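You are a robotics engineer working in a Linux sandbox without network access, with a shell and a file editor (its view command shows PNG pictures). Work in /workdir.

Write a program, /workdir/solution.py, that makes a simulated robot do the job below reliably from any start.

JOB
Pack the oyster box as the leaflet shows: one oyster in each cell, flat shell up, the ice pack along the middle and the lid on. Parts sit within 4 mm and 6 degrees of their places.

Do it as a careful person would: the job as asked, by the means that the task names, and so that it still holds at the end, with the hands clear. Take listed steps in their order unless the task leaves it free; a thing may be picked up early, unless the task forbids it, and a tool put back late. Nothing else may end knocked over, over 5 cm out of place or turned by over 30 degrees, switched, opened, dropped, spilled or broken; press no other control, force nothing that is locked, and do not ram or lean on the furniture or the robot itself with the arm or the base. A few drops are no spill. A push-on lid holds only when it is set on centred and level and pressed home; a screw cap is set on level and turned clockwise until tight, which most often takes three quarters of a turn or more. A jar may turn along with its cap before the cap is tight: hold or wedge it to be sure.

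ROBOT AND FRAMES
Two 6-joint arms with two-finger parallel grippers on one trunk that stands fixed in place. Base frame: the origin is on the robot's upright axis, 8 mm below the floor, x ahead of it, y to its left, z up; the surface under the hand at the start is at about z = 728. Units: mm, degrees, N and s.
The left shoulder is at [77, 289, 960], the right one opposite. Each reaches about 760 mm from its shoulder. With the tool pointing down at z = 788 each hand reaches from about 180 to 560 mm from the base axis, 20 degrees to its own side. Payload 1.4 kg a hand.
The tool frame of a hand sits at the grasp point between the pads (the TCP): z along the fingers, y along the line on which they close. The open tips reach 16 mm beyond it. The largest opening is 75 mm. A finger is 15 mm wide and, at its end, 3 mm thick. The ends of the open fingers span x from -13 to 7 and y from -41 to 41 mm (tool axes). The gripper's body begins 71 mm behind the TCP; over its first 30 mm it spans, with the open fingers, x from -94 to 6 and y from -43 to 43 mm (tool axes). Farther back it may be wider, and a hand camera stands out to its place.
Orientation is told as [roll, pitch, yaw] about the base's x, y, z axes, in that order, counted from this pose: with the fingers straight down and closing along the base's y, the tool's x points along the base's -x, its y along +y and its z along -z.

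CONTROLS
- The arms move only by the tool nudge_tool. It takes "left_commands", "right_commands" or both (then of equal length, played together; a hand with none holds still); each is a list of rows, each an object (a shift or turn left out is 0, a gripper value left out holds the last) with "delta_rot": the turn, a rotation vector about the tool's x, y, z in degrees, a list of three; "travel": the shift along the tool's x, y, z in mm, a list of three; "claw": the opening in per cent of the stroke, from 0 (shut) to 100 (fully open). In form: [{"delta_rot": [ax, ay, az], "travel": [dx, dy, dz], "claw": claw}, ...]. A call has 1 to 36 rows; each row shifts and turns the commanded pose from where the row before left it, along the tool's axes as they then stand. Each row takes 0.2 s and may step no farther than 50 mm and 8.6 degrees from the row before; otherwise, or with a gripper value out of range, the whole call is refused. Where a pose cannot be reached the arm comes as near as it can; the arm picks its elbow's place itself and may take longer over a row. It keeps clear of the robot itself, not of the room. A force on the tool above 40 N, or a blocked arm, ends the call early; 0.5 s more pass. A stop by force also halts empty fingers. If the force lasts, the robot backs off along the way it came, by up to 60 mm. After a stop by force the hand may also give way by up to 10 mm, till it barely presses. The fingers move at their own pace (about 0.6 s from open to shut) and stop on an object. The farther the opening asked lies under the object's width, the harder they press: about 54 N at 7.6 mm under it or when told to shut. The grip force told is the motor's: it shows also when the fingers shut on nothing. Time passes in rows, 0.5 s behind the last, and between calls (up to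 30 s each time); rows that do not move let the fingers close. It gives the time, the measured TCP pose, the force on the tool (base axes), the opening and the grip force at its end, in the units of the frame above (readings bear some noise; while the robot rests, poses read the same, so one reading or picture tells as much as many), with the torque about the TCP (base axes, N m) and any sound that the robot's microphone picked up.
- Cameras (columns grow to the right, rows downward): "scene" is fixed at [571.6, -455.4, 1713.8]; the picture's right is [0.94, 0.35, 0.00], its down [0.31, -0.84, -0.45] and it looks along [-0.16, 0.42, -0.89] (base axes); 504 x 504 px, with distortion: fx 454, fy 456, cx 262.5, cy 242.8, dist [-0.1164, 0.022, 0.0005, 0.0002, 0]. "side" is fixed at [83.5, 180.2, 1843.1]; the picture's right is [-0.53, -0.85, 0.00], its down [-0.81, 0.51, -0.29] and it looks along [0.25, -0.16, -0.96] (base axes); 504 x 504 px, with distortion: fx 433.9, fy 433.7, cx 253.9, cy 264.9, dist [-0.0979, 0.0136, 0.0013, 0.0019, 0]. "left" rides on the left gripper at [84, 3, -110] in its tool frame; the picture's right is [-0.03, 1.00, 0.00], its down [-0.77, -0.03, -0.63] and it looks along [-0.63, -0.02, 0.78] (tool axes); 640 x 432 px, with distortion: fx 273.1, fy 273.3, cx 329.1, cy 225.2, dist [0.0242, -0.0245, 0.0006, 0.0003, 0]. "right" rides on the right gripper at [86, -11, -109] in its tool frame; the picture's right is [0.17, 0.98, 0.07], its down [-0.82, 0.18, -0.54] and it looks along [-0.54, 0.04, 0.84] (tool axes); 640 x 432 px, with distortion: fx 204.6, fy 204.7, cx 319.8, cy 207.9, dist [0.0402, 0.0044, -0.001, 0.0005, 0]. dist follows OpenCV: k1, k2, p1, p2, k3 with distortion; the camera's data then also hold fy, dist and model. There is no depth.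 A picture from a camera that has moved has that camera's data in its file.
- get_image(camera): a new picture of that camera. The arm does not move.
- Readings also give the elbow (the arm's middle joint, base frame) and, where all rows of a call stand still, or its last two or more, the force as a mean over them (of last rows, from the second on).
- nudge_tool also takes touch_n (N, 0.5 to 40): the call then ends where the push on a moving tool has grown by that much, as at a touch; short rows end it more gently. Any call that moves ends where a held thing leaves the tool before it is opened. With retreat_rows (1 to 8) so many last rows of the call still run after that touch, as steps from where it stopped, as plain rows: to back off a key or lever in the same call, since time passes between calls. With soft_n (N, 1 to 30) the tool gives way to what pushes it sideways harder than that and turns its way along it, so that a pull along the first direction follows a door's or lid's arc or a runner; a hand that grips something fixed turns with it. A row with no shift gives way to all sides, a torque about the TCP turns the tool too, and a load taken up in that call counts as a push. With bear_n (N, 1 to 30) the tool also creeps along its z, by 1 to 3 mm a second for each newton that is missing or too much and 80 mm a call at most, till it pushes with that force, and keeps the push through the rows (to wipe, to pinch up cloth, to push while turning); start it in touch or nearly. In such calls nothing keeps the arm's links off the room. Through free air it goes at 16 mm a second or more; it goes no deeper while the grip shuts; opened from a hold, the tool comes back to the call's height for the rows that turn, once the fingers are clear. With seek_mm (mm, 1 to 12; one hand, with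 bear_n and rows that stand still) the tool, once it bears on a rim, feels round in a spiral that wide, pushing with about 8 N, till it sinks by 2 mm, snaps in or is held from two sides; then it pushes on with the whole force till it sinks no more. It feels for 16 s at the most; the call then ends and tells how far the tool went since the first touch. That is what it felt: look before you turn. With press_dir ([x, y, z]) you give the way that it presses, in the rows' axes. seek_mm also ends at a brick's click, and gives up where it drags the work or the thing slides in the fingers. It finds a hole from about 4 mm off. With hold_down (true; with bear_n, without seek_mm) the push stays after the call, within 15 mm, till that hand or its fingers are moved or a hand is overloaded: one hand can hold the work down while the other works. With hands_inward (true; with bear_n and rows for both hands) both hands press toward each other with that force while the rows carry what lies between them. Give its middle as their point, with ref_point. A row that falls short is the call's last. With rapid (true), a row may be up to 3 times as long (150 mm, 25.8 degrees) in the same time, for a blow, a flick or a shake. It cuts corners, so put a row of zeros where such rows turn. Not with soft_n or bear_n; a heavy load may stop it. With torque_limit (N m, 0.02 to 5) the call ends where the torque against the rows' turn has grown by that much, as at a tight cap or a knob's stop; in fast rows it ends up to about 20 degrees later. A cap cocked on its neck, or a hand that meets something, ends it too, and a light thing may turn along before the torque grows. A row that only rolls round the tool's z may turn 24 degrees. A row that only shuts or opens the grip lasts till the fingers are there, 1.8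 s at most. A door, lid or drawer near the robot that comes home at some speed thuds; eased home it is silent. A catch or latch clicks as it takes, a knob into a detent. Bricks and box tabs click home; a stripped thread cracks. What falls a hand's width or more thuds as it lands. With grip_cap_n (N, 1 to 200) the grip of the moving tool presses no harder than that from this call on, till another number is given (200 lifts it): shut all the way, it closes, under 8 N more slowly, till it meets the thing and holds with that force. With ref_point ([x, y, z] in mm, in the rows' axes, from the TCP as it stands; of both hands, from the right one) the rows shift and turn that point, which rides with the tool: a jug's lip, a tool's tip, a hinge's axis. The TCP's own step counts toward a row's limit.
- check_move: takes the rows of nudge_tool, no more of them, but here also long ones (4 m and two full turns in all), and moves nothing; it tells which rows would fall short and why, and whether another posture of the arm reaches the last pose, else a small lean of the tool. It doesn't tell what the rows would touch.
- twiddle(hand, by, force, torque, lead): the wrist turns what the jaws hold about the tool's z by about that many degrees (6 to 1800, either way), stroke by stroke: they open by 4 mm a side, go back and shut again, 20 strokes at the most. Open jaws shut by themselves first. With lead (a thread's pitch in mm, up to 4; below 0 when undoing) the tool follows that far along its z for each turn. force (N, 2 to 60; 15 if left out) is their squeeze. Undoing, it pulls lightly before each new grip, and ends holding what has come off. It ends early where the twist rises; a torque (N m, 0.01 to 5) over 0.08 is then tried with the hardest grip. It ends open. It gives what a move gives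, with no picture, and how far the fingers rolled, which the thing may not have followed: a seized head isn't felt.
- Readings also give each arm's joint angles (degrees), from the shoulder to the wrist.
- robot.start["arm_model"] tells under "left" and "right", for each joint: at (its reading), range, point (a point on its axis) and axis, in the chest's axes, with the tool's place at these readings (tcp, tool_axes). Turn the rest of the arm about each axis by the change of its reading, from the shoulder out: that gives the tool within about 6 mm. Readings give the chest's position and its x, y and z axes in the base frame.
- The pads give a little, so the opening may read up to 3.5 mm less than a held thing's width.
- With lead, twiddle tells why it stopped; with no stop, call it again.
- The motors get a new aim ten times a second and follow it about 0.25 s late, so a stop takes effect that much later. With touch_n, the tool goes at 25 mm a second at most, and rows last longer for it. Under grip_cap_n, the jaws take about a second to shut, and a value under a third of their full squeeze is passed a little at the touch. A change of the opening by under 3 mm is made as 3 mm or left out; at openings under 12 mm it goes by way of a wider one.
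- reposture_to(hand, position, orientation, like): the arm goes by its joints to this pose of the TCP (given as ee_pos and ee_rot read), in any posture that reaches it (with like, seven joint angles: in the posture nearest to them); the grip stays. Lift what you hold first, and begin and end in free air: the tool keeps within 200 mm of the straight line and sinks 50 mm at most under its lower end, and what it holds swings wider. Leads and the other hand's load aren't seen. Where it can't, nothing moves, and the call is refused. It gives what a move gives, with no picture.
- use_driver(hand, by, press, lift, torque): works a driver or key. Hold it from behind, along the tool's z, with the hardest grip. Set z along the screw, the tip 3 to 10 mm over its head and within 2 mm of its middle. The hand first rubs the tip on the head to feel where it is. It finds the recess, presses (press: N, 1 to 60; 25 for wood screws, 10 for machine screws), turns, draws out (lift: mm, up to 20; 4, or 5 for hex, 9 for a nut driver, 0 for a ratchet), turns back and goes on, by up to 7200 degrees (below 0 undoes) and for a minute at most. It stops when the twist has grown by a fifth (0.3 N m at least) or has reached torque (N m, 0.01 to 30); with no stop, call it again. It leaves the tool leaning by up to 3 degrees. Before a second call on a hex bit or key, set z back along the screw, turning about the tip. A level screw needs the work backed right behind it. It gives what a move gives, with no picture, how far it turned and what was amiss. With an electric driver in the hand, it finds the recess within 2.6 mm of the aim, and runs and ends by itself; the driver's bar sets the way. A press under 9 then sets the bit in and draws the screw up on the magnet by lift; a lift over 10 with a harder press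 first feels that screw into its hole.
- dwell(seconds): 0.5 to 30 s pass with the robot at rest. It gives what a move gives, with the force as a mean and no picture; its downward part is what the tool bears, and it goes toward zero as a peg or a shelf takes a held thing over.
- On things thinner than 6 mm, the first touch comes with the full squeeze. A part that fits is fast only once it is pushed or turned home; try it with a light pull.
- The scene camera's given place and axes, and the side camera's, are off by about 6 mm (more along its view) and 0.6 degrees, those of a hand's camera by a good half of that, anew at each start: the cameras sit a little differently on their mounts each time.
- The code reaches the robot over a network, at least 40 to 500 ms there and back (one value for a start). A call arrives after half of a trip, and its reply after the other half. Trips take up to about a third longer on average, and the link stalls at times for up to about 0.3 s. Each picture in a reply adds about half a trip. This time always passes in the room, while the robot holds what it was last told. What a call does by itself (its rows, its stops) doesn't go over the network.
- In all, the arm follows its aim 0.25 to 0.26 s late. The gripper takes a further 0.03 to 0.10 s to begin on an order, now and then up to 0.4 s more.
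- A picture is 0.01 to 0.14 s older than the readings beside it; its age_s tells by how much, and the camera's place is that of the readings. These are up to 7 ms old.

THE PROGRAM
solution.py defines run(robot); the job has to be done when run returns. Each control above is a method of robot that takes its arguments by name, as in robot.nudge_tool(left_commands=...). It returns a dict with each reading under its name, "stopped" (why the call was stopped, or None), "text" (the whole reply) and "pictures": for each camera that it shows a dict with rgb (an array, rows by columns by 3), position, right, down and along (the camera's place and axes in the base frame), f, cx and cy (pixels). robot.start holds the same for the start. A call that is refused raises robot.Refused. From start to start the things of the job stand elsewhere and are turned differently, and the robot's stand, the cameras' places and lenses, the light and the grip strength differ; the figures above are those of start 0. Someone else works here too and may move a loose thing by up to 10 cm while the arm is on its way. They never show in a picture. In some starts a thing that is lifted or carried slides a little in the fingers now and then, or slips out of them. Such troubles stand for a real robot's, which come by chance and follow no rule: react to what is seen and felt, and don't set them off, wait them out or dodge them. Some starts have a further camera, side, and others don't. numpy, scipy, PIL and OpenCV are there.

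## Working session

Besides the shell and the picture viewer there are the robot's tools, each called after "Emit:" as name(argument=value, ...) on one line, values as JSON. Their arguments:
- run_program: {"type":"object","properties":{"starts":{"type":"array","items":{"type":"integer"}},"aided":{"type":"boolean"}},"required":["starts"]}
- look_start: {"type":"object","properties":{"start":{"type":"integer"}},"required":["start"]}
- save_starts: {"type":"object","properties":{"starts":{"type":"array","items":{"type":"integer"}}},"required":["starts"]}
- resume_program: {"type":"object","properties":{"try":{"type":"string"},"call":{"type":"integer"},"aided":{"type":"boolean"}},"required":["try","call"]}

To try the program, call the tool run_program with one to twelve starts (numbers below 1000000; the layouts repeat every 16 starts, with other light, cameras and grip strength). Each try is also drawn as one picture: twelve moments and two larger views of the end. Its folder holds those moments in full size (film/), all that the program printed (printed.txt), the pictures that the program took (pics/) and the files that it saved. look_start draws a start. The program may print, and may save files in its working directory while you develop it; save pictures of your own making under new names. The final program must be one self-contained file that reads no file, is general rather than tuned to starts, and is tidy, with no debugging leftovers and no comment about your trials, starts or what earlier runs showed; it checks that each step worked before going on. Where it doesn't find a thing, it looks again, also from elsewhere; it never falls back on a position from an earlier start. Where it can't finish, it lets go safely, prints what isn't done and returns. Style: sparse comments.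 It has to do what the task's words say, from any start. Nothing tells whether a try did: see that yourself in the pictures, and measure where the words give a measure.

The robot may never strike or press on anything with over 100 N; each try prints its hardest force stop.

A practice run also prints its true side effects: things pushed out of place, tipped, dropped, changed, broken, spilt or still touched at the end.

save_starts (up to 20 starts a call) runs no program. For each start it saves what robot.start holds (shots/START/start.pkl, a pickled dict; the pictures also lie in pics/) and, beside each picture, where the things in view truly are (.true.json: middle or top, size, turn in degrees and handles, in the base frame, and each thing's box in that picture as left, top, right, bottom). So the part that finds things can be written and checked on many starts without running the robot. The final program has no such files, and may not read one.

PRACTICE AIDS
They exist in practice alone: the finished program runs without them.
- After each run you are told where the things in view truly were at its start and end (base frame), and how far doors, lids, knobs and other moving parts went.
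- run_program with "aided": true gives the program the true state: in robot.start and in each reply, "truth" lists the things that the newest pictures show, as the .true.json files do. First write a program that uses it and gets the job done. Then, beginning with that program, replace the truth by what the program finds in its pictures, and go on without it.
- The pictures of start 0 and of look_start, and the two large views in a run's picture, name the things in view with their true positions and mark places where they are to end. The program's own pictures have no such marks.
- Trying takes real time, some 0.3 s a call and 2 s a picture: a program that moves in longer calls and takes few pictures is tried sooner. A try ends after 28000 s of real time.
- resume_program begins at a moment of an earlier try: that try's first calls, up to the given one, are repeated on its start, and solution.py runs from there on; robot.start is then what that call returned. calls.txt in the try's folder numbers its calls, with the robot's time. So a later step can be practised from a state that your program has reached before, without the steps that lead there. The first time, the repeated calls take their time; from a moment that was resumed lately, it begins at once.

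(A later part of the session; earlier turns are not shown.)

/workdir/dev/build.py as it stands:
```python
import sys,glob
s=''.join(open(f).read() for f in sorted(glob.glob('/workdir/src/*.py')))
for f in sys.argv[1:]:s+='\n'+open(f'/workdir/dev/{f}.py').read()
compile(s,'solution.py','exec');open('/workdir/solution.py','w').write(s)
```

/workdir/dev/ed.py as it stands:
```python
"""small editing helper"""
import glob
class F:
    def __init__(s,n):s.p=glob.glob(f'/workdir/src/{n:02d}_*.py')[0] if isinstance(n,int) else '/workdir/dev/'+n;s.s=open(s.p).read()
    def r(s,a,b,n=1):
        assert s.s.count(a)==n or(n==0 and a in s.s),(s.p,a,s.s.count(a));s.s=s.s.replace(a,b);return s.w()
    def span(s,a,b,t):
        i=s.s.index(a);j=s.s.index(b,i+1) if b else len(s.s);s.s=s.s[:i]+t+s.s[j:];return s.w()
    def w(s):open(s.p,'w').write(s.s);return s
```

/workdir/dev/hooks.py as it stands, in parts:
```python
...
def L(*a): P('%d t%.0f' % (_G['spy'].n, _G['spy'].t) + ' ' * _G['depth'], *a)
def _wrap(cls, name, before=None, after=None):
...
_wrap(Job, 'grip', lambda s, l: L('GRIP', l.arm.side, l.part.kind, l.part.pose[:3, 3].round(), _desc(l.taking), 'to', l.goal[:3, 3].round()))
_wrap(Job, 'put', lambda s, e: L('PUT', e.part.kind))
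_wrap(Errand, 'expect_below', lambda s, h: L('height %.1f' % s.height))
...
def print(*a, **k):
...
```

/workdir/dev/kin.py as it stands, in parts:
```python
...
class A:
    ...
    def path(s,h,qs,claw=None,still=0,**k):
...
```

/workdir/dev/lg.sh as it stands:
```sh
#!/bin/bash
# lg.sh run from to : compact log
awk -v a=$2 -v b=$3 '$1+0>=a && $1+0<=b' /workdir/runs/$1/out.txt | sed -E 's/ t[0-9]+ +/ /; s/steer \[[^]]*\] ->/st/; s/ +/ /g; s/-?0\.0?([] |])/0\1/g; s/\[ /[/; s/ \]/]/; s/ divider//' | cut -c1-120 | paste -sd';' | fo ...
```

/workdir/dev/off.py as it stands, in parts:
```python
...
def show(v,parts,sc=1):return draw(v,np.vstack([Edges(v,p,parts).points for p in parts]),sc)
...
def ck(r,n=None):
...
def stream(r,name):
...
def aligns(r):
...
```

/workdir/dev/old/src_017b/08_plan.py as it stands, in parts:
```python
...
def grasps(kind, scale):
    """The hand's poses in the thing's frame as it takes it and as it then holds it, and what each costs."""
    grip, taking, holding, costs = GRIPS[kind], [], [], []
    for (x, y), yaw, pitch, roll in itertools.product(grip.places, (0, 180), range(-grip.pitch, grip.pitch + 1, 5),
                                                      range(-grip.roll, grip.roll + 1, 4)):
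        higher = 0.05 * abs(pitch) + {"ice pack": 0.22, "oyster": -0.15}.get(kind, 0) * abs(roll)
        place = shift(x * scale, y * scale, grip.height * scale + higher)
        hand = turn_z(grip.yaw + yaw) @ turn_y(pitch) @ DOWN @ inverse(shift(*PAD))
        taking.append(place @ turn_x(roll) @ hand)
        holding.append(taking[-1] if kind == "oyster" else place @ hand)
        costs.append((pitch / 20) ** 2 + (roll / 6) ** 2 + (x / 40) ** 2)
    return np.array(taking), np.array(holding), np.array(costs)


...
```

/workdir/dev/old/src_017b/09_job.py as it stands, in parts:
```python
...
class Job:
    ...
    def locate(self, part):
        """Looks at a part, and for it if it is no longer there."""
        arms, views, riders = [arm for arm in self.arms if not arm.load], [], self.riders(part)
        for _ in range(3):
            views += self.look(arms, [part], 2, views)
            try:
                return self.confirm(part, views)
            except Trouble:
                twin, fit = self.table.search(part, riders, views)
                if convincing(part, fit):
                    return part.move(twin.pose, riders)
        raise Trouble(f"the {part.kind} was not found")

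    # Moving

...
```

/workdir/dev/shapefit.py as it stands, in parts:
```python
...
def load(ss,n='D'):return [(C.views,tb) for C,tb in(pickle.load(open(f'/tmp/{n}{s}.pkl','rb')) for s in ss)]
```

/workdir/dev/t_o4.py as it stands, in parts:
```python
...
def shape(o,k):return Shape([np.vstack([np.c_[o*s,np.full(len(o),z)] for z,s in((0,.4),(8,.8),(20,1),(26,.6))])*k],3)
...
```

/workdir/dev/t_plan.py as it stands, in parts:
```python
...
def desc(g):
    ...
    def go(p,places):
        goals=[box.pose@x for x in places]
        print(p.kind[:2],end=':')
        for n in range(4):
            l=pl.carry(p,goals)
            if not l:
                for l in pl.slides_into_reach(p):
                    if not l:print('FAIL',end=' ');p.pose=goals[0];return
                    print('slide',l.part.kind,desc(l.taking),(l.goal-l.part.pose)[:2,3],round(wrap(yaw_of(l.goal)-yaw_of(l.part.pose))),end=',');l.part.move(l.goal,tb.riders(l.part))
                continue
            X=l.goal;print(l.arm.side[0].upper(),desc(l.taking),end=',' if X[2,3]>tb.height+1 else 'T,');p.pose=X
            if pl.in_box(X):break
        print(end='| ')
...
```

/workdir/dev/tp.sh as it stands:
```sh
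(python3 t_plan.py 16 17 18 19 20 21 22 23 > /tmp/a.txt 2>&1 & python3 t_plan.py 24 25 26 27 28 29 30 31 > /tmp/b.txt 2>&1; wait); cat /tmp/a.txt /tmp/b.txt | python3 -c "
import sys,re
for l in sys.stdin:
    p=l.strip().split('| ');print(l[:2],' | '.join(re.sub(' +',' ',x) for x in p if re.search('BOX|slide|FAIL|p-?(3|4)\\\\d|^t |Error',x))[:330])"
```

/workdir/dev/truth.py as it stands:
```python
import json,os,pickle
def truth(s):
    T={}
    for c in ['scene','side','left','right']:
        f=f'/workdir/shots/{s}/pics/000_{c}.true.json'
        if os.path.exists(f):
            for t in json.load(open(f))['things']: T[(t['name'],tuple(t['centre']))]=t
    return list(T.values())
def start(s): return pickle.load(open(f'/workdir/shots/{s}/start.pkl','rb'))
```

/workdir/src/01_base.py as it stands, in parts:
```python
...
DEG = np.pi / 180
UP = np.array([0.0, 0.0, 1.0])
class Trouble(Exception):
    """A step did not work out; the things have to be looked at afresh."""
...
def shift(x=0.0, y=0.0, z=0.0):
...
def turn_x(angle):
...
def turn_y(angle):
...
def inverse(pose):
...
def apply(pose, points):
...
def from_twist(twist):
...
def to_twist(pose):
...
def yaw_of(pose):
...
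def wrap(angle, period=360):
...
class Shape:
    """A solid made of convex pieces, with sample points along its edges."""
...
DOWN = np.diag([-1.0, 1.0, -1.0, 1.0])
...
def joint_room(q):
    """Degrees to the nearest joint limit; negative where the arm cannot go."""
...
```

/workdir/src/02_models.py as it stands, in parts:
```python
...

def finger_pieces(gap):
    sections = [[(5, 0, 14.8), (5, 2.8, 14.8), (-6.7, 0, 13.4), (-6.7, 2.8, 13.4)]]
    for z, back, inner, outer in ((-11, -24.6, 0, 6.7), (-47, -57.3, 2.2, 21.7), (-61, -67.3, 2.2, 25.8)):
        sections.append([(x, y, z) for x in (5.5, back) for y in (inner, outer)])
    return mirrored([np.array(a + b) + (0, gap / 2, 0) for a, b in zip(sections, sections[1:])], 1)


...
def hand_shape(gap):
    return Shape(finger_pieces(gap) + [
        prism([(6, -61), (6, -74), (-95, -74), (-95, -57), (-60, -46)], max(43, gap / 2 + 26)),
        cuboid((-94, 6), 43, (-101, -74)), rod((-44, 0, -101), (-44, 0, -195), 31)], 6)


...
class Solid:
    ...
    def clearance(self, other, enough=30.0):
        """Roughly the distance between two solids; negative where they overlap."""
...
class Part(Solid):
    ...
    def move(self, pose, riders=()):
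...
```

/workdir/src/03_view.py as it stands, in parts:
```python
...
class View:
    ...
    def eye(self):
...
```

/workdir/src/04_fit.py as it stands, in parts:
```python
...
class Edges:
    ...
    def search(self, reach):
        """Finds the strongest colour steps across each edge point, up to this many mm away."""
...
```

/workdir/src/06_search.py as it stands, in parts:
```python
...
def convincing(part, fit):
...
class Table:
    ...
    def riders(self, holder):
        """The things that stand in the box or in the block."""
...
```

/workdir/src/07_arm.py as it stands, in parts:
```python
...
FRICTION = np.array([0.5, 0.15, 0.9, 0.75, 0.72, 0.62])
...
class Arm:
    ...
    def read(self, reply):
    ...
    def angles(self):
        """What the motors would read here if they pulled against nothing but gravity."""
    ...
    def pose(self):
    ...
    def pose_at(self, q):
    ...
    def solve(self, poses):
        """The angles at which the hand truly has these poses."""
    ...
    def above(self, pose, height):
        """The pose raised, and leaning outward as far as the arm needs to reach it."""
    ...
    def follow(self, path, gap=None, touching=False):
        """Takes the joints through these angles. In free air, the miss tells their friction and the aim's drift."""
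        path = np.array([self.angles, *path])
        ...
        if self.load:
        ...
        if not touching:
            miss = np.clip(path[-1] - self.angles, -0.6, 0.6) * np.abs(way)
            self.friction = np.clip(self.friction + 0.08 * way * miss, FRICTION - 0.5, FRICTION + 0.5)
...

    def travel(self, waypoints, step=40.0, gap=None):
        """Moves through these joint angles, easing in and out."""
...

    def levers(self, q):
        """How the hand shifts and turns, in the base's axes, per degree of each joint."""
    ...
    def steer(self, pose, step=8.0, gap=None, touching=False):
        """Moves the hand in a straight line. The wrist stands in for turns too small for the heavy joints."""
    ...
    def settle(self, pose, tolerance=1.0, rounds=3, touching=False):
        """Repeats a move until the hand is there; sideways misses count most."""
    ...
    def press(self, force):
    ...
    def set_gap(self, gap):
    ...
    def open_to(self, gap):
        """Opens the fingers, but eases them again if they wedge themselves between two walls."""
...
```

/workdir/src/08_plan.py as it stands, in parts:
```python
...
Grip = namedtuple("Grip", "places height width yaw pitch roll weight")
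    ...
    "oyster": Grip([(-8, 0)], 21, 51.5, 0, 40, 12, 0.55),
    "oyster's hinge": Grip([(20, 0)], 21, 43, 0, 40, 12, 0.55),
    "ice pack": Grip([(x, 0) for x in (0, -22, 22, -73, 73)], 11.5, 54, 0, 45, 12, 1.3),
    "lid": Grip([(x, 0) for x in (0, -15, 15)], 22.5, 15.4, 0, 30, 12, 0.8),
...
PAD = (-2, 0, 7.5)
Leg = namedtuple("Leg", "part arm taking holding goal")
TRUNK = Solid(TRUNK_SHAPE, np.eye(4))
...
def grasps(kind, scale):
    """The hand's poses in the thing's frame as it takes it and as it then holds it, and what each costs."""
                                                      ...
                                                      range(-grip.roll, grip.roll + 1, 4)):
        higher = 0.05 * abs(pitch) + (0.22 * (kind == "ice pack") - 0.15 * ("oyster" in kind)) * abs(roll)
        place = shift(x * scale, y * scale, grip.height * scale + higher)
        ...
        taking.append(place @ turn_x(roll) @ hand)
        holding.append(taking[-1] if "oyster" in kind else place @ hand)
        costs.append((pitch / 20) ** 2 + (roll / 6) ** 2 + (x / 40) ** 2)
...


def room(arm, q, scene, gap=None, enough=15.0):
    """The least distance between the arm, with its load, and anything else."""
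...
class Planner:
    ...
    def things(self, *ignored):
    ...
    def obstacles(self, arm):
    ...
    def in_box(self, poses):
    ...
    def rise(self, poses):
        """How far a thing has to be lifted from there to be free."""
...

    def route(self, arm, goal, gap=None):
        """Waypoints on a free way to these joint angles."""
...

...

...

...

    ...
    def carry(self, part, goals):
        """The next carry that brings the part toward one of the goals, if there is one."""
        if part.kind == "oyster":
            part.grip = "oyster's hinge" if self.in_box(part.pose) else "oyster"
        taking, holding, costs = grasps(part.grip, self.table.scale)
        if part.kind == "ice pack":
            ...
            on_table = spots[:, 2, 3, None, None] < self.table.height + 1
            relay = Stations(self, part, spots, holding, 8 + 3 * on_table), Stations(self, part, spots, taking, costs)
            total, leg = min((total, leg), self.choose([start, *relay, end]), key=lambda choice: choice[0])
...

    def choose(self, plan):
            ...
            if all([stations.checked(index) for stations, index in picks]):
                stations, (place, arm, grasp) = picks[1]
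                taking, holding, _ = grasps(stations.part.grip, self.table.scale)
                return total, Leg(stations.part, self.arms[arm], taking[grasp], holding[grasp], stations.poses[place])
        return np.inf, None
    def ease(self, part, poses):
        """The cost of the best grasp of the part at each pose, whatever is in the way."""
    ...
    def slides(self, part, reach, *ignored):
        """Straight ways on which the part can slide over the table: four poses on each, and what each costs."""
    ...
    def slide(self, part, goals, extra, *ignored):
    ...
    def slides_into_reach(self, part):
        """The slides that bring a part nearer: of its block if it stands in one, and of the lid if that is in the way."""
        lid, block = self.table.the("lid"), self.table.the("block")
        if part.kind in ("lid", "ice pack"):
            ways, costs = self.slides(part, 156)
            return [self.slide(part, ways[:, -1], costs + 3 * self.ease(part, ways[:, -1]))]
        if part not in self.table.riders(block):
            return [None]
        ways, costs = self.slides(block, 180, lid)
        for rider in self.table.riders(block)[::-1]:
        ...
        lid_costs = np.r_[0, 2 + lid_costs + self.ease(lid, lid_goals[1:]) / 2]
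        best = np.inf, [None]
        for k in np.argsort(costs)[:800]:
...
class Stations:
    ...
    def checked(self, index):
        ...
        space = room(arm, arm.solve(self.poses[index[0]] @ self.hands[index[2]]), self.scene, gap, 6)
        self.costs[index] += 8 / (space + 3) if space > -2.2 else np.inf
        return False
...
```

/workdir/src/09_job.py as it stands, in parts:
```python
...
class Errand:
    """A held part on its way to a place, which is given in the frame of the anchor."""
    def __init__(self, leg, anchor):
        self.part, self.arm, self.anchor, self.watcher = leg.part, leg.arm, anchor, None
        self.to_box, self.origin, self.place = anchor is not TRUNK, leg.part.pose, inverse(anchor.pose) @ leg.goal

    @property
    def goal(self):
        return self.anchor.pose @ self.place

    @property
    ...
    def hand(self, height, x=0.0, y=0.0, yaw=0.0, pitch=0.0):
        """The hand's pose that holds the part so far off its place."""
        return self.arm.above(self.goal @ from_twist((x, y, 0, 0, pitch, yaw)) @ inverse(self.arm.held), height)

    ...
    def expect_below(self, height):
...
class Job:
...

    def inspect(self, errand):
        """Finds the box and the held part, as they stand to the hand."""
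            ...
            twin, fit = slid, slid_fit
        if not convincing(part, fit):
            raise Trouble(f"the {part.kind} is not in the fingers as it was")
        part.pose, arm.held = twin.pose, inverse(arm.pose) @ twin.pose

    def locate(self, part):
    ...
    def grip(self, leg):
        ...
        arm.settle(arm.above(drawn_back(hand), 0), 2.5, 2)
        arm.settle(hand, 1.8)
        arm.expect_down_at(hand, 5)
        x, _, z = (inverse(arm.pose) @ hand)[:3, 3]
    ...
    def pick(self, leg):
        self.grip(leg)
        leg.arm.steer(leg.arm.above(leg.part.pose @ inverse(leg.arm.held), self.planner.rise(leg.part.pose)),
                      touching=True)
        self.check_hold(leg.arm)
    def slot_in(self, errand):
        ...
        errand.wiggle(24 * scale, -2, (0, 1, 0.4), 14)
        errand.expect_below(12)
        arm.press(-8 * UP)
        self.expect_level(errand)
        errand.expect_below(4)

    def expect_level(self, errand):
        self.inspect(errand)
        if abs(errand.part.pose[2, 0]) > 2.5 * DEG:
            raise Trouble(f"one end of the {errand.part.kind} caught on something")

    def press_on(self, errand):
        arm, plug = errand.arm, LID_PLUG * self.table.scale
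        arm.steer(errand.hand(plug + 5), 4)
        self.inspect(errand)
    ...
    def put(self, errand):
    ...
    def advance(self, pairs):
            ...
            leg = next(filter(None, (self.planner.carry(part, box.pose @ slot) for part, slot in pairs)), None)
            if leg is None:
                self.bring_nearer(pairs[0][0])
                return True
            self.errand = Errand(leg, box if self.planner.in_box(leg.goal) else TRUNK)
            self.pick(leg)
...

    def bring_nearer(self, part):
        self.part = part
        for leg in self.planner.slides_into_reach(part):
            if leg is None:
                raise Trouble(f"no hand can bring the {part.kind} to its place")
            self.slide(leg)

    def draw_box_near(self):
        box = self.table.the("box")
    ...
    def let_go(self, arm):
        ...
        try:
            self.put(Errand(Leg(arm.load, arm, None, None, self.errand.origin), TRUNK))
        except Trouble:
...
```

View /workdir/v/a.png

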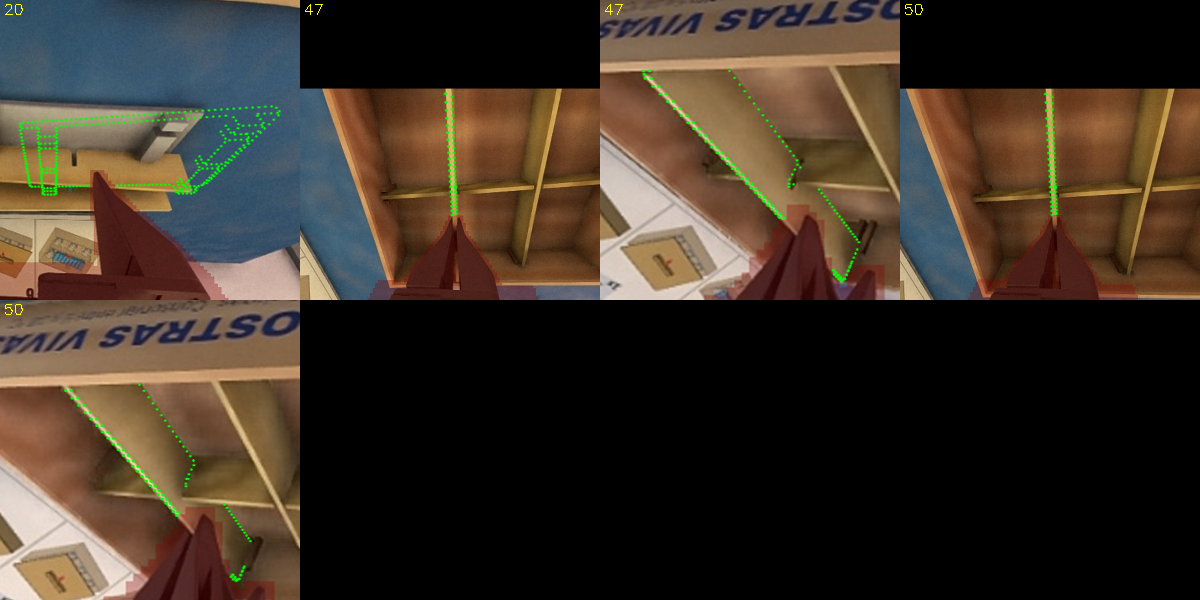

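```bash
cd /workdir/dev && export OMP_NUM_THREADS=1 OPENBLAS_NUM_THREADS=1 && ./lg.sh 019_start38 308 312 | cut -c1-500; python3 - <<'EOF'
from off import *
import re
j=ck('019_start38',277);arm=j.arms[0];ims=[]
for n,a,b,V,sc,sp in aligns('019_start38'):
    if n in(64,67,76):
        v=V[0];hand=v.pose@inverse(arm.mount);H=Solid(hand_shape(46),hand);box=[p for p in sc if p.kind=='box'][0]
        print(n,'hand in oyster',to_twist(inverse(b.pose)@hand@inverse(DOWN)),'oy in box',to_twist(inverse(box.pose)@b.pose),[(p.kind[:5],round(float(H.clearance(p)),1),round(float(b.clearance(p)),1)) for p in sc if H.clearance(p)<20])
        ims.append(cv2.convertScaleAbs(show(v,[b]+[p for p in sc if p.kind=='box' or 'div' in p.kind],1)[60:400,120:540],alpha=1.6))
cv2.imwrite('../v/a.png',np.hstack(ims))
for n,T in stream('019_start38','truth'):
    if n in(290,295,307,312):print(n,[(t['centre'],t['foot_top_z'],t['tilt']) for t in T if 'oyster' in t['name'] and t['centre'][1]>0])
for l in open('/workdir/runs/019_start38/texts.txt'):
    if l.split()[0] in('291','292','293','296','297','300','301'):print(l.split()[0],re.search(r'left_contact_force: (.*?) \| .*?left_ft_torque: (.*?) \|',l).groups())
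EOF
```

```text
308 gap 53.5 -> 53.0 F 0;309 st [0.7 -0.5 0.7|0.1 0.2 0];310 st [0.9 1.5 0.6|0.2 -0.1 0.2];311 gap 75.0 -> 74.9 F 0;312 align#78 box 0.91 760 [-0.5 -1.7 0.1 0 0.1 -0.1];312 align#79 oyster 1.90 100 [5.4 3. -0.4 -0.1 -0.2 1.8];312 ck;312 MISFIT 2.64 oyster [9. 5.5 -0.4 -0.1 -0.2 2.];312 GRIP left oyster [439. 179. 719.] x18 p-10 r0 to [432. 187. 719.]
64 hand in oyster [  -6.17   -0.26   28.06    1.05    0.57 -179.77] oy in box [ -0.29  49.14  18.17  -0.05   0.18 -90.42] [('box', 7.2, 6.9), ('short', 7.9, 11.7), ('short', 7.2, 11.5)]
67 hand in oyster [  -6.02   -0.32   28.28    1.1     0.63 -179.69] oy in box [  1.28  44.57  12.09  -0.83  -1.12 -90.28] [('box', 5.0, 6.2), ('short', 5.9, 11.1), ('short', 7.4, 13.7)]
76 hand in oyster [  -6.01   -0.26   28.3     1.24    0.64 -179.82] oy in box [  2.45  44.32  11.43  -0.63  -1.06 -89.78] [('box', 5.0, 5.6), ('short', 5.3, 10.1), ('short', 8.0, 14.7)]
290 [([438.0, 142.0, 743.0], [712.0, 775.0], 0), ([432.0, 190.0, 742.0], [730.0, 755.0], 0)]
295 [([438.0, 142.0, 743.0], [712.0, 775.0], 0), ([434.0, 186.0, 736.0], [723.0, 749.0], 1)]
307 [([438.0, 142.0, 743.0], [712.0, 775.0], 0), ([435.0, 187.0, 736.0], [722.0, 749.0], 1)]
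312 [([438.0, 142.0, 743.0], [712.0, 775.0], 0), ([439.0, 183.0, 728.0], [716.0, 741.0], 0)]
291 ('[-2.1, 0.2, -0.9]', '[0.03, -0.05, 0.0]')
292 ('[-4.2, 0.0, 2.5]', '[0.18, 0.05, 0.06]')
293 ('[-1.4, -0.1, 4.1]', '[0.01, 0.03, -0.02]')
296 ('[0.0, 0.3, 1.0]', '[0.05, 0.04, -0.02]')
297 ('[0.2, -0.8, 2.7]', '[0.0, 0.09, 0.0]')
300 ('[-1.8, 0.4, 1.0]', '[0.11, 0.04, -0.01]')
301 ('[0.7, -0.4, 3.1]', '[-0.04, 0.02, 0.0]')
```

View /workdir/v/a.png

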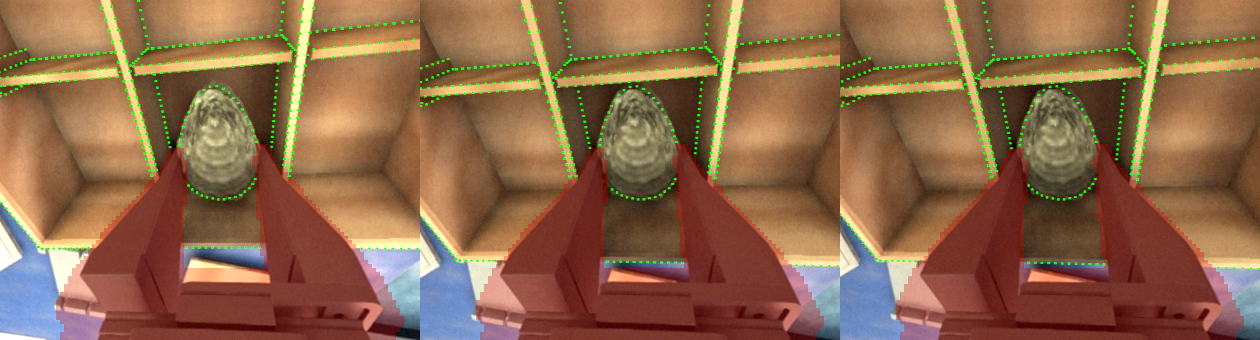

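```bash
cd /workdir/dev && export OMP_NUM_THREADS=1 OPENBLAS_NUM_THREADS=1 && cat > rim.py <<'EOF'
from off import *
import re
R=[]
for d in sum([sorted(glob.glob(f'/workdir/runs/{r}*')) for r in sys.argv[1:]],[]):
    r=os.path.basename(d);j=ck(r);Ls=open(d+'/out.txt').read().split('\n');F={f[0]:f for f in stream(r,'follow')};A={a[0]:a for a in stream(r,'aligns') if a[2]=='box'};k=j.table.scale
    kind=None
    for i,l in enumerate(Ls):
        if ' PUT ' in l:kind=l.split('PUT ')[1];bx=None
        if m:=re.search(r'align#(\d+) box',l):bx=A[int(m[1])][4]
        if m:=re.search(r'gap 0.0 -> ([\d.]+)',l):gap=float(m[1])
        if kind=='oyster' and ' height ' in l and bx is not None and (' gap ' in Ls[i+1] or 'press' in Ls[i-1] and ' gap ' in Ls[i+4]):
            n=int(l.split()[0]);f=F[max(x for x in F if x<=n)];arm=j.arms[f[1]=='right'];hand=inverse(bx)@arm.pose_at(f[5]);s=np.sign(hand[1,3])
            p=min((apply(inverse(hand),(hand[0,3]+e*25,s*y*k,z*k)) for y,z in((102,66.5),(104.5,69)) for e in(-1,1)),key=lambda p:-p[0]*.74+p[2]*.67)
            R.append((round(float(-(p[0]+24.6)*.74+(p[2]+11)*.67),1),float(l.split()[-1]),int(p[0]),int(p[2]),'m' if abs(hand[0,3])<30 else 'o'))
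print(' | '.join(' '.join(map(str,x)) for x in sorted(R) if x[0]<16))
EOF
python3 rim.py 017 018 019_start38
```

```text
-84.0 -1.2 61 -41 o | -83.2 -0.3 61 -40 o | -81.5 -0.9 48 -52 m | -81.4 1.5 62 -36 o | -80.2 -0.6 50 -48 o | -80.1 0.3 51 -46 o | -78.1 2.7 38 -58 o | -78.0 0.0 54 -40 o | -78.0 0.2 46 -48 m | -77.9 1.1 39 -56 o | -77.6 -1.2 52 -42 o | -77.5 -2.5 48 -46 m | -76.4 -0.3 43 -50 o | -75.9 0.9 40 -52 m | -74.7 1.8 56 -32 o | -74.6 1.1 56 -33 o | -74.5 1.6 57 -31 o | -73.4 -0.0 35 -54 m | -73.3 5.0 32 -57 m | -73.2 1.5 56 -31 m | -73.1 -0.2 38 -50 o | -73.0 3.9 45 -42 o | -72.3 -1.1 48 -38 o | -71.6 1.8 46 -39 o | -71.5 0.7 30 -56 o | -68.6 -0.6 32 -50 m | -66.4 -0.3 41 -36 o | -65.2 1.7 36 -41 o | -65.0 -0.3 35 -42 m | -64.6 1.8 32 -44 o | -64.3 0.4 41 -33 o | -63.6 1.6 41 -32 o | -63.4 1.7 42 -31 o | -62.9 -0.4 36 -37 o | -62.8 1.3 40 -32 o | -62.6 -0.3 38 -34 o | -61.0 2.2 27 -44 o | -60.6 1.8 37 -32 o | -59.7 0.6 31 -37 o | -59.4 -0.1 29 -40 m | -59.1 0.7 37 -31 m | -57.3 0.6 22 -44 o | 3.2 5.1 -42 -25 m | 4.7 0.8 -45 -27 o | 4.9 1.1 -46 -27 o | 5.1 6.0 -42 -23 m | 5.2 0.1 -44 -24 m | 7.2 1.7 -50 -29 o | 7.4 2.1 -48 -26 o | 7.7 2.3 -56 -34 o | 7.7 3.7 -49 -27 o | 7.9 1.1 -46 -23 m | 8.6 3.7 -57 -34 o | 11.7 2.2 -60 -32 m | 12.9 1.4 -50 -20 m | 13.1 1.9 -48 -18 o | 13.6 0.8 -57 -27 m | 14.4 -0.4 -57 -25 o | 15.1 1.8 -57 -25 o | 15.8 1.4 -65 -32 m | 15.8 3.5 -57 -24 o
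```

```bash
cd /workdir/dev && export OMP_NUM_THREADS=1 OPENBLAS_NUM_THREADS=1 && python3 - <<'EOF'
from ed import F
f=F(2)
f.r("def finger_pieces(gap):","def finger_pieces(gap, spare=0.0):")
f.r("for x in (5.5, back) for","for x in (5.5, back - spare) for")
f.r("return Shape(finger_pieces(gap) + [","return Shape(finger_pieces(gap, 6) + [")
f=F(7)
f.r('''        """Takes the joints through these angles. In free air, the miss tells their friction and the aim's drift."""''','''        """Takes the joints through these angles."""''')
f.span("            miss = np.clip(path[-1] - self.angles","    def travel(",'''            self.learn((path[-1] - self.angles) * np.abs(way), way)

    def learn(self, miss, way):
        """Shares out a miss in free air between the joints' friction and a drift of the aim."""
        sway = np.linalg.inv(self.levers(self.aim)) * np.repeat((1.0, 0.17), 3)
        drift, noise = sway @ sway.T, np.diag(np.where(way, 0.09, 1))
        weighed = np.linalg.solve(drift + noise, miss)
        weighed /= max(1, np.sqrt(miss @ weighed) / 3)
        self.aim = self.aim - drift @ weighed
        self.friction = np.clip(self.friction + 0.1 * way * (noise @ weighed), FRICTION - 0.5, FRICTION + 0.5)

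''')
f=F(8)
f.r('''    "oyster's hinge": Grip([(20, 0)], 21, 43, 0, 40, 12, 0.55),
''','')
f.r('''        if part.kind == "oyster":
            part.grip = "oyster's hinge" if self.in_box(part.pose) else "oyster"
''','')
f.r('''holding.append(taking[-1] if "oyster" in kind else''','''holding.append(taking[-1] if kind == "oyster" else''')
f.r('''(0.22 * (kind == "ice pack") - 0.15 * ("oyster" in kind)) * abs(roll)''','''{"ice pack": 0.22, "oyster": -0.15}.get(kind, 0) * abs(roll)''')
f.r('"part arm taking holding goal"','"part arm taking holding goal strain"')
f.r('''                stations, (place, arm, grasp) = picks[1]
                taking, holding, _ = grasps(stations.part.grip, self.table.scale)
                return total, Leg(stations.part, self.arms[arm], taking[grasp], holding[grasp], stations.poses[place])''','''                (start, first), (end, (place, arm, grasp)) = picks[:2]
                return total, Leg(start.part, self.arms[arm], start.hands[grasp], end.hands[grasp], end.poses[place],
                                  start.costs[first])''')
f.r("8 + 3 * on_table","6 + 3 * on_table * (part.kind == \"oyster\")")
f.r("8 / (space + 3) if space > -2.2 else np.inf","10 / (space + 4) if space > -3.2 else np.inf")
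f.r('''    def route(self''','''    def lift(self, arm):
        """The hand's pose at which the part that it has just gripped is well clear."""
        hand = arm.load.pose @ inverse(arm.held)
        poses = [arm.above(hand, self.rise(arm.load.pose) + more) for more in (0, 10, 20, 30)]
        return next((pose for pose in poses if room(arm, arm.solve(pose), self.obstacles(arm)) > 14), poses[-1])

    def lean(self, arm, goal):
        """The slight tilt of the held part at which the fingers have most room, and that room."""
        middle, choices = shift(z=arm.load.shape.middle[2]), []
        for roll, pitch in itertools.product(range(-4, 5, 2), range(-6, 7, 3)):
            lean = middle @ turn_x(roll) @ turn_y(pitch) @ inverse(middle)
            hand = Solid(hand_shape(round(arm.gap + 6)), goal @ lean @ inverse(arm.held))
            space = min(hand.clearance(other, 3) for other in self.things(arm.load))
            reach = min(joint_room(arm.solve(hand.pose)), 4)
            choices.append((space + reach - 0.25 * np.hypot(roll, pitch), lean, space))
        return max(choices, key=lambda choice: choice[0])[1:]

    def route(self''')
f=F(9)
f.r('''        self.to_box, self.origin, self.place = anchor is not TRUNK, leg.part.pose, inverse(anchor.pose) @ leg.goal
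''','''        self.to_box, self.origin, self.place = anchor is not TRUNK, leg.part.pose, inverse(anchor.pose) @ leg.goal
        self.holding, self.lean = leg.holding, np.eye(4)

    def turn_back(self):
        self.anchor, self.to_box, self.place, self.lean, self.watcher = TRUNK, False, self.origin, np.eye(4), None
''')
f.r('''        return self.arm.above(self.goal @ from_twist((x, y, 0, 0, pitch, yaw)) @ inverse(self.arm.held), height)''','''        pose = self.goal @ from_twist((x, y, 0, 0, pitch, yaw)) @ self.lean
        return self.arm.above(pose @ inverse(self.arm.held), height)''')
f.r('''        leg.arm.steer(leg.arm.above(leg.part.pose @ inverse(leg.arm.held), self.planner.rise(leg.part.pose)),
                      touching=True)''','''        leg.arm.steer(self.planner.lift(leg.arm), touching=True)''')
f.r('''        errand.expect_below(12)
        arm.press(-8 * UP)
        self.expect_level(errand)
        errand.expect_below(4)
''','''        errand.expect_below(18 * scale)
        for _ in range(3):
            arm.press(-8 * UP)
            self.inspect(errand, strict=False)
            if errand.height < 3 and abs(part.pose[2, 0]) < 2 * DEG:
                return
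            self.shift_grip(errand)
        raise Trouble(f"the {part.kind} does not go down to the bottom")

    def shift_grip(self, errand):
        """Lets a divider that stands in its slots settle, and takes it anew."""
        arm = errand.arm
        arm.open_to(16)
        arm.steer(arm.above(arm.pose, 4), touching=True)
        for height in 9, 0:
            arm.steer(arm.above(errand.goal @ errand.holding, height), 4, touching=True)
        arm.set_gap(0)
        arm.held = inverse(errand.holding)
''')
f.r('''    def inspect(self, errand):''','''    def inspect(self, errand, strict=True):''')
f.r('''        if not convincing(part, fit):
            raise Trouble(f"the {part.kind} is not in the fingers as it was")
        part.pose, arm.held = twin.pose, inverse(arm.pose) @ twin.pose
''','''        if convincing(part, fit):
            part.pose, arm.held = twin.pose, inverse(arm.pose) @ twin.pose
        elif strict:
            raise Trouble(f"the {part.kind} is not in the fingers as it was")
''')
f.r('''        self.inspect(errand)
        if errand.to_box and "divider"''','''        self.inspect(errand)
        if errand.to_box and part.kind == "oyster":
            errand.lean, space = self.planner.lean(arm, errand.goal)
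            if space < -3.5 and not self.planner.in_box(errand.origin):
                errand.turn_back()
                return self.put(errand)
        if errand.to_box and "divider"''')
f.r("            self.put(Errand(Leg(arm.load, arm, None, None, self.errand.origin), TRUNK))","            self.errand.turn_back()\n            self.put(self.errand)")
f.r('''            if leg is None:
                self.bring_nearer(pairs[0][0])
                return True
''','''            self.part = leg.part if leg else pairs[0][0]
            if (leg is None or leg.strain > 6) and self.bring_nearer(self.part):
                return True
            if leg is None:
                raise Trouble(f"no hand can bring the {self.part.kind} to its place")
''')
f.span('''    def bring_nearer''','''    def draw_box_near''','''    def bring_nearer(self, part):
        legs = self.planner.slides_into_reach(part)
        for leg in legs:
            self.slide(leg)
        return bool(legs)

''')
f.r("arm.settle(hand, 1.8)\n","arm.settle(hand, 1.8, 4)\n")
f=F(8)
f.r('''        if part.kind in ("lid", "ice pack"):
            ways, costs = self.slides(part, 156)
            return [self.slide(part, ways[:, -1], costs + 3 * self.ease(part, ways[:, -1]))]
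        if part not in self.table.riders(block):
            return [None]
''','''        if self.ease(part, [part.pose]) < 3.5:
            return []
        if part.kind in ("lid", "ice pack") and part.pose[2, 3] < self.table.height + 5:
            ways, costs = self.slides(part, 156)
            leg = self.slide(part, ways[:, -1], costs + 3 * self.ease(part, ways[:, -1]))
            return [leg] if leg else []
        if part not in self.table.riders(block):
            return []
''')
f.r("best = np.inf, [None]","best = np.inf, []")
g=F('t_plan.py')
g.span("            if not l:\n","            X=l.goal",'''            if not l or l.strain>6:
                S=pl.slides_into_reach(p)
                for m in S:print('slide',m.part.kind,desc(m.taking),(m.goal-m.part.pose)[:2,3],round(wrap(yaw_of(m.goal)-yaw_of(m.part.pose))),end=',');m.part.move(m.goal,tb.riders(m.part))
                if S:continue
                if not l:print('FAIL',end=' ');p.pose=goals[0];return
''')
F('hooks.py').r("_wrap(Job, 'put',","_wrap(Planner, 'lean', None, lambda r, *a: L('lean', to_twist(r[0])[3:5].round(), '%.1f' % r[1]))\n_wrap(Job, 'release', lambda s, a: s.errand and s.errand.part is a.load and L('RELEASE', to_twist(inverse(s.errand.goal) @ a.pose @ a.held).round(1)))\n_wrap(Job, 'put',")
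EOF
bash tp.sh
```

```text
16 t 10
17 17 BOX left x0 p-5 r0 [-24. 24.] -16  | sh:slide lid x0 p0 r0 [-60. 12.] 0,slide block x79 p-15 r0 [-96. -24.] 0,L x-23 p-5 r0, | ic:R x23 p-30 r0, | t 19
18 sh:slide lid x0 p0 r0 [-72. 0.] -8,slide block x74 p-20 r0 [-108. -36.] 0,L x22 p0 r0, | ic:slide ice pack x-72 p-45 r-4 [-144. -60.] 8,R x-22 p-20 r0, | t 44
19 ic:slide ice pack x22 p-35 r0 [-60. -48.] 0,L x0 p-30 r0, | t 13
20 sh:slide lid x0 p0 r0 [-36. 0.] 0,slide block x75 p-10 r0 [-48. -12.] 0,L x22 p5 r4, | oy:R x-8 p-30 r0, | ic:slide ice pack x73 p-40 r8 [-72. -96.] 8,R x22 p-45 r0, | t 28
21 ic:slide ice pack x-21 p-45 r0 [-144. 96.] 8,L x0 p5 r0, | t 72
22 oy:L x-7 p-30 r4, | oy:R x-7 p-30 r4, | ic:R x-20 p-30 r-4, | t 13
23 sh:slide block x79 p-15 r0 [-48. -48.] -8,L x23 p0 r0, | oy:R x-8 p-30 r0, | ic:slide ice pack x-77 p-45 r0 [-60. -72.] -16,R x-23 p-35 r0,L x0 p-10 r0, | t 37
24 t 9
25 t 25
26 26 BOX left x0 p-10 r0 [-36. -12.] 0  | lo:slide block x-70 p-40 r0 [-84. -48.] -16,L x0 p-10 r0, | oy:L x-7 p-30 r4, | t 27
27 27 BOX left x0 p-5 r0 [-36. -12.] -16  | lo:slide lid x0 p-5 r0 [-72. 108.] -24,slide block x76 p-40 r0 [-180. -48.] -24,L x0 p-5 r0, | oy:R x-8 p-30 r0, | ic:slide ice pack x-22 p15 r8 [ -60. -108.] 0,R x-22 p-15 r-4, | t 24
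28 ic:R x-21 p-35 r-4, | t 29
29 t 41
30 sh:slide lid x0 p-5 r0 [-12. 12.] -8,slide block x77 p-10 r0 [-36. -24.] -8,L x23 p-25 r-4, | t 15
31 t 69
```

```bash
cd /workdir && python3 dev/build.py hooks x_1 && wc -l solution.py src/*.py && cat dev/x_1.py && cat dev/hooks.py
```

```text
  2130 solution.py
   236 src/01_base.py
   136 src/02_models.py
    91 src/03_view.py
   214 src/04_fit.py
   111 src/05_calibrate.py
   222 src/06_search.py
   210 src/07_arm.py
   322 src/08_plan.py
   481 src/09_job.py
  4153 total
RESUME={}
def run(robot):
    key=round(robot.start['time_s'])
    job=begin(robot,RESUME.get(key))
    try:
        if key not in RESUME:job.persist(job.survey,3);job.persist(job.draw_box_near,3)
        elif len(RESUME[key])>2:job.recover()
        for step in STEPS:
            if step[0] in job.left_to_do:job.pack(*step)
    except Exception:P(_tb.format_exc())
    try:
        job.withdraw()
    except Exception:P(_tb.format_exc())
    L('END',job.left_to_do)


# ---- dev hooks
import pickle as _pickle, time as _time
np.set_printoptions(precision=2, suppress=True, linewidth=200)
_out = open('out.txt', 'w')
_truth = open('truth.pkl', 'wb')
def P(*a): print(*a, file=_out, flush=True)
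class Spy:
    def __init__(s, robot):
        s.r = robot; s.start = robot.start; s.Refused = robot.Refused; s.n = 0; s.f = open('texts.txt', 'w'); s.truth = robot.start.get('truth'); s.t = 0
    def __getstate__(s): return {}
    def __getattr__(s, name):
        if name.startswith('__'): raise AttributeError(name)
        def call(**k):
            t = _time.time(); r = getattr(s.r, name)(**k); s.n += 1; s.t = r.get('time_s', s.t)
            if r.get('truth') and name == 'get_image': _pickle.dump((s.n, r['truth']), _truth); _truth.flush()
            print(s.n, name, {a: len(b) if 'commands' in a else b for a, b in k.items()}, 'real %.1f' % (_time.time() - t), r['text'].replace('\n', ' | '), file=s.f, flush=True)
            return r
        return call
import os as _os, glob as _glob, traceback as _tb
_G = {'spy': None, 'depth': 0, 'k': 0}
def _err(a, b):
    t = to_twist(shift(*-b[:3, 3]) @ a @ inverse(b) @ shift(*b[:3, 3])); return '[%.1f %.1f %.1f|%.1f %.1f %.1f]' % tuple(t)
def L(*a): P('%d t%.0f' % (_G['spy'].n, _G['spy'].t) + ' ' * _G['depth'], *a)
def _wrap(cls, name, before=None, after=None):
    f = getattr(cls, name) if cls else globals()[name]
    def g(*a, **k):
        if before: before(*a, **k)
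        _G['depth'] += 1
        try: r = f(*a, **k)
        finally: _G['depth'] -= 1
        if after: after(r, *a, **k)
        return r
    setattr(cls, name, g) if cls else globals().__setitem__(name, g)
_follow = open('follow.pkl', 'wb'); _aligns = open('aligns.pkl', 'wb')
def _b_follow(s, *a, **k): _G['from'] = s.angles
def _a_follow(r, s, path, *a, **k): _pickle.dump((_G['spy'].n, s.side, _G['from'], np.array(path), r, s.angles, s.friction.copy(), s.load and s.load.kind), _follow); _follow.flush()
_wrap(Arm, 'follow', _b_follow, _a_follow)
_wrap(Arm, 'steer', lambda s, p, *a, **k: _G.update(e=_err(s.pose, p)), lambda r, s, p, *a, **k: L('steer', _G['e'], '->', _err(s.pose, p)))
_wrap(Arm, 'press', lambda s, *a, **k: _G.update(p=s.pose), lambda r, s, f, *a, **k: L('press', f, 'moved', _err(s.pose, _G['p'])))
_wrap(Arm, 'set_gap', None, lambda r, s, g, *a, **k: L('gap %.1f -> %.1f F %.0f' % (g, s.gap, s.reading('gripper_force'))))
_wrap(Arm, 'read', None, lambda r, s, rep: [L('TEXT', l) for l in rep.get('text', '').split('\n') if any(w in l.lower() for w in ('sound', 'heard', 'short', 'stop', 'click', 'thud'))] if _G['spy'] else 0)
def _desc(g): return 'x%.0f p%.0f r%.0f' % (apply(g, PAD)[0], np.arcsin(g[2, 0]) / DEG, np.arcsin(g[2, 1]) / DEG)
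_wrap(Job, 'grip', lambda s, l: L('GRIP', l.arm.side, l.part.kind, l.part.pose[:3, 3].round(), _desc(l.taking), 'to', l.goal[:3, 3].round()))
_wrap(Planner, 'lean', None, lambda r, *a: L('lean', to_twist(r[0])[3:5].round(), '%.1f' % r[1]))
_wrap(Job, 'release', lambda s, a: s.errand and s.errand.part is a.load and L('RELEASE', to_twist(inverse(s.errand.goal) @ a.pose @ a.held).round(1)))
_wrap(Job, 'put', lambda s, e: L('PUT', e.part.kind))
_wrap(Errand, 'expect_below', lambda s, h: L('height %.1f' % s.height))
_wrap(Errand, 'wiggle', None, lambda r, s, t, b, *a: L('wiggled', _err(s.arm.pose, s.hand(b))))
_wrap(Job, 'misfit', None, lambda r, s, p, slot: r < 5 and L('MISFIT %.2f' % r, p.kind, min((to_twist(inverse(g) @ p.pose).round(1) for g in s.table.the('box').pose @ slot), key=lambda t: abs(t[5]))))
_wrap(Job, 'recover', lambda s: L('RECOVER', s.part.kind))
_wrap(Job, 'locate', None, lambda r, s, p: L('LOCATED', p.kind, p.pose[:3, 3].round()))
_wrap(Job, 'advance', lambda s, *a: save(s))
_wrap(Job, 'recover', lambda s: save(s))
_wrap(Table, 'find_pan', lambda s, v, p: _pickle.dump([_bare(x) for x in v], open('views.pkl', 'wb')))
_print = print
def print(*a, **k):
    if not k: L('SAY', *a)
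    _print(*a, **k)
def _bare(v):
    v = copy(v); v.arm = None; v.rgb = cv2.imencode('.jpg', v.rgb[..., ::-1], [1, 97])[1]; return v
def _lite(p): return (p.kind, p.pose.copy()) if isinstance(p, Part) and p.kind != 'pan' else None
def _b_align(part, *a, **k): _G['a'] = part.pose
def _a_align(r, part, views, scene, spread, *a, **k):
    if _G.get('quiet'): return
    _G['k'] += 1; L('align#%d' % _G['k'], part.kind, '%.2f %.0f' % r, to_twist(inverse(_G['a']) @ part.pose).round(1))
    _pickle.dump((_G['k'], _G['job'].table.scale, part.kind, _G['a'], part.pose, [_bare(v) for v in views], [_lite(p) for p in scene if p is not part and _lite(p)], spread), _aligns); _aligns.flush()
_wrap(None, 'recognise', _b_align, _a_align)
_wrap(Table, 'search', None, lambda r, s, p, *a: L('SEARCH', p.kind, r[0].pose[:3, 3].round(), '%.2f %.0f' % r[1]))
_wrap(None, 'best_fit', lambda *a, **k: _G.update(quiet=1), lambda r, *a, **k: _G.update(quiet=0))
def save(job):
    keep = [(a.robot, a.reply) for a in job.arms]
    for a in job.arms: a.robot, a.reply = None, {k: v for k, v in a.reply.items() if k != 'pictures'}
    _pickle.dump(job, open('ck_%d.pkl' % _G['spy'].n, 'wb')); L('ck')
    for a, k in zip(job.arms, keep): a.robot, a.reply = k
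class _Un(_pickle.Unpickler):
    def find_class(s, m, n): return globals()[n] if n in globals() and isinstance(globals()[n], type) and 'numpy' not in m else super().find_class(m, n)
def begin(robot, resume=None):
    import sys, types
    if __name__ not in sys.modules or getattr(sys.modules[__name__], 'Job', 0) is not Job:
        m = types.ModuleType('sol_dev'); m.__dict__.update(globals()); sys.modules['sol_dev'] = m
        for c in list(globals().values()):
            if isinstance(c, type) and c.__module__ == __name__: c.__module__ = 'sol_dev'
    robot = _G['spy'] = Spy(robot)
    if resume:
        job = _Un(open(f'/workdir/runs/{resume[0]}/ck_{resume[1]}.pkl', 'rb')).load(); robot.n = resume[1]
        for a in job.arms: a.robot = robot; a.read(robot.start)
    else: job = Job(robot)
    _G['job'] = job
    return job
```

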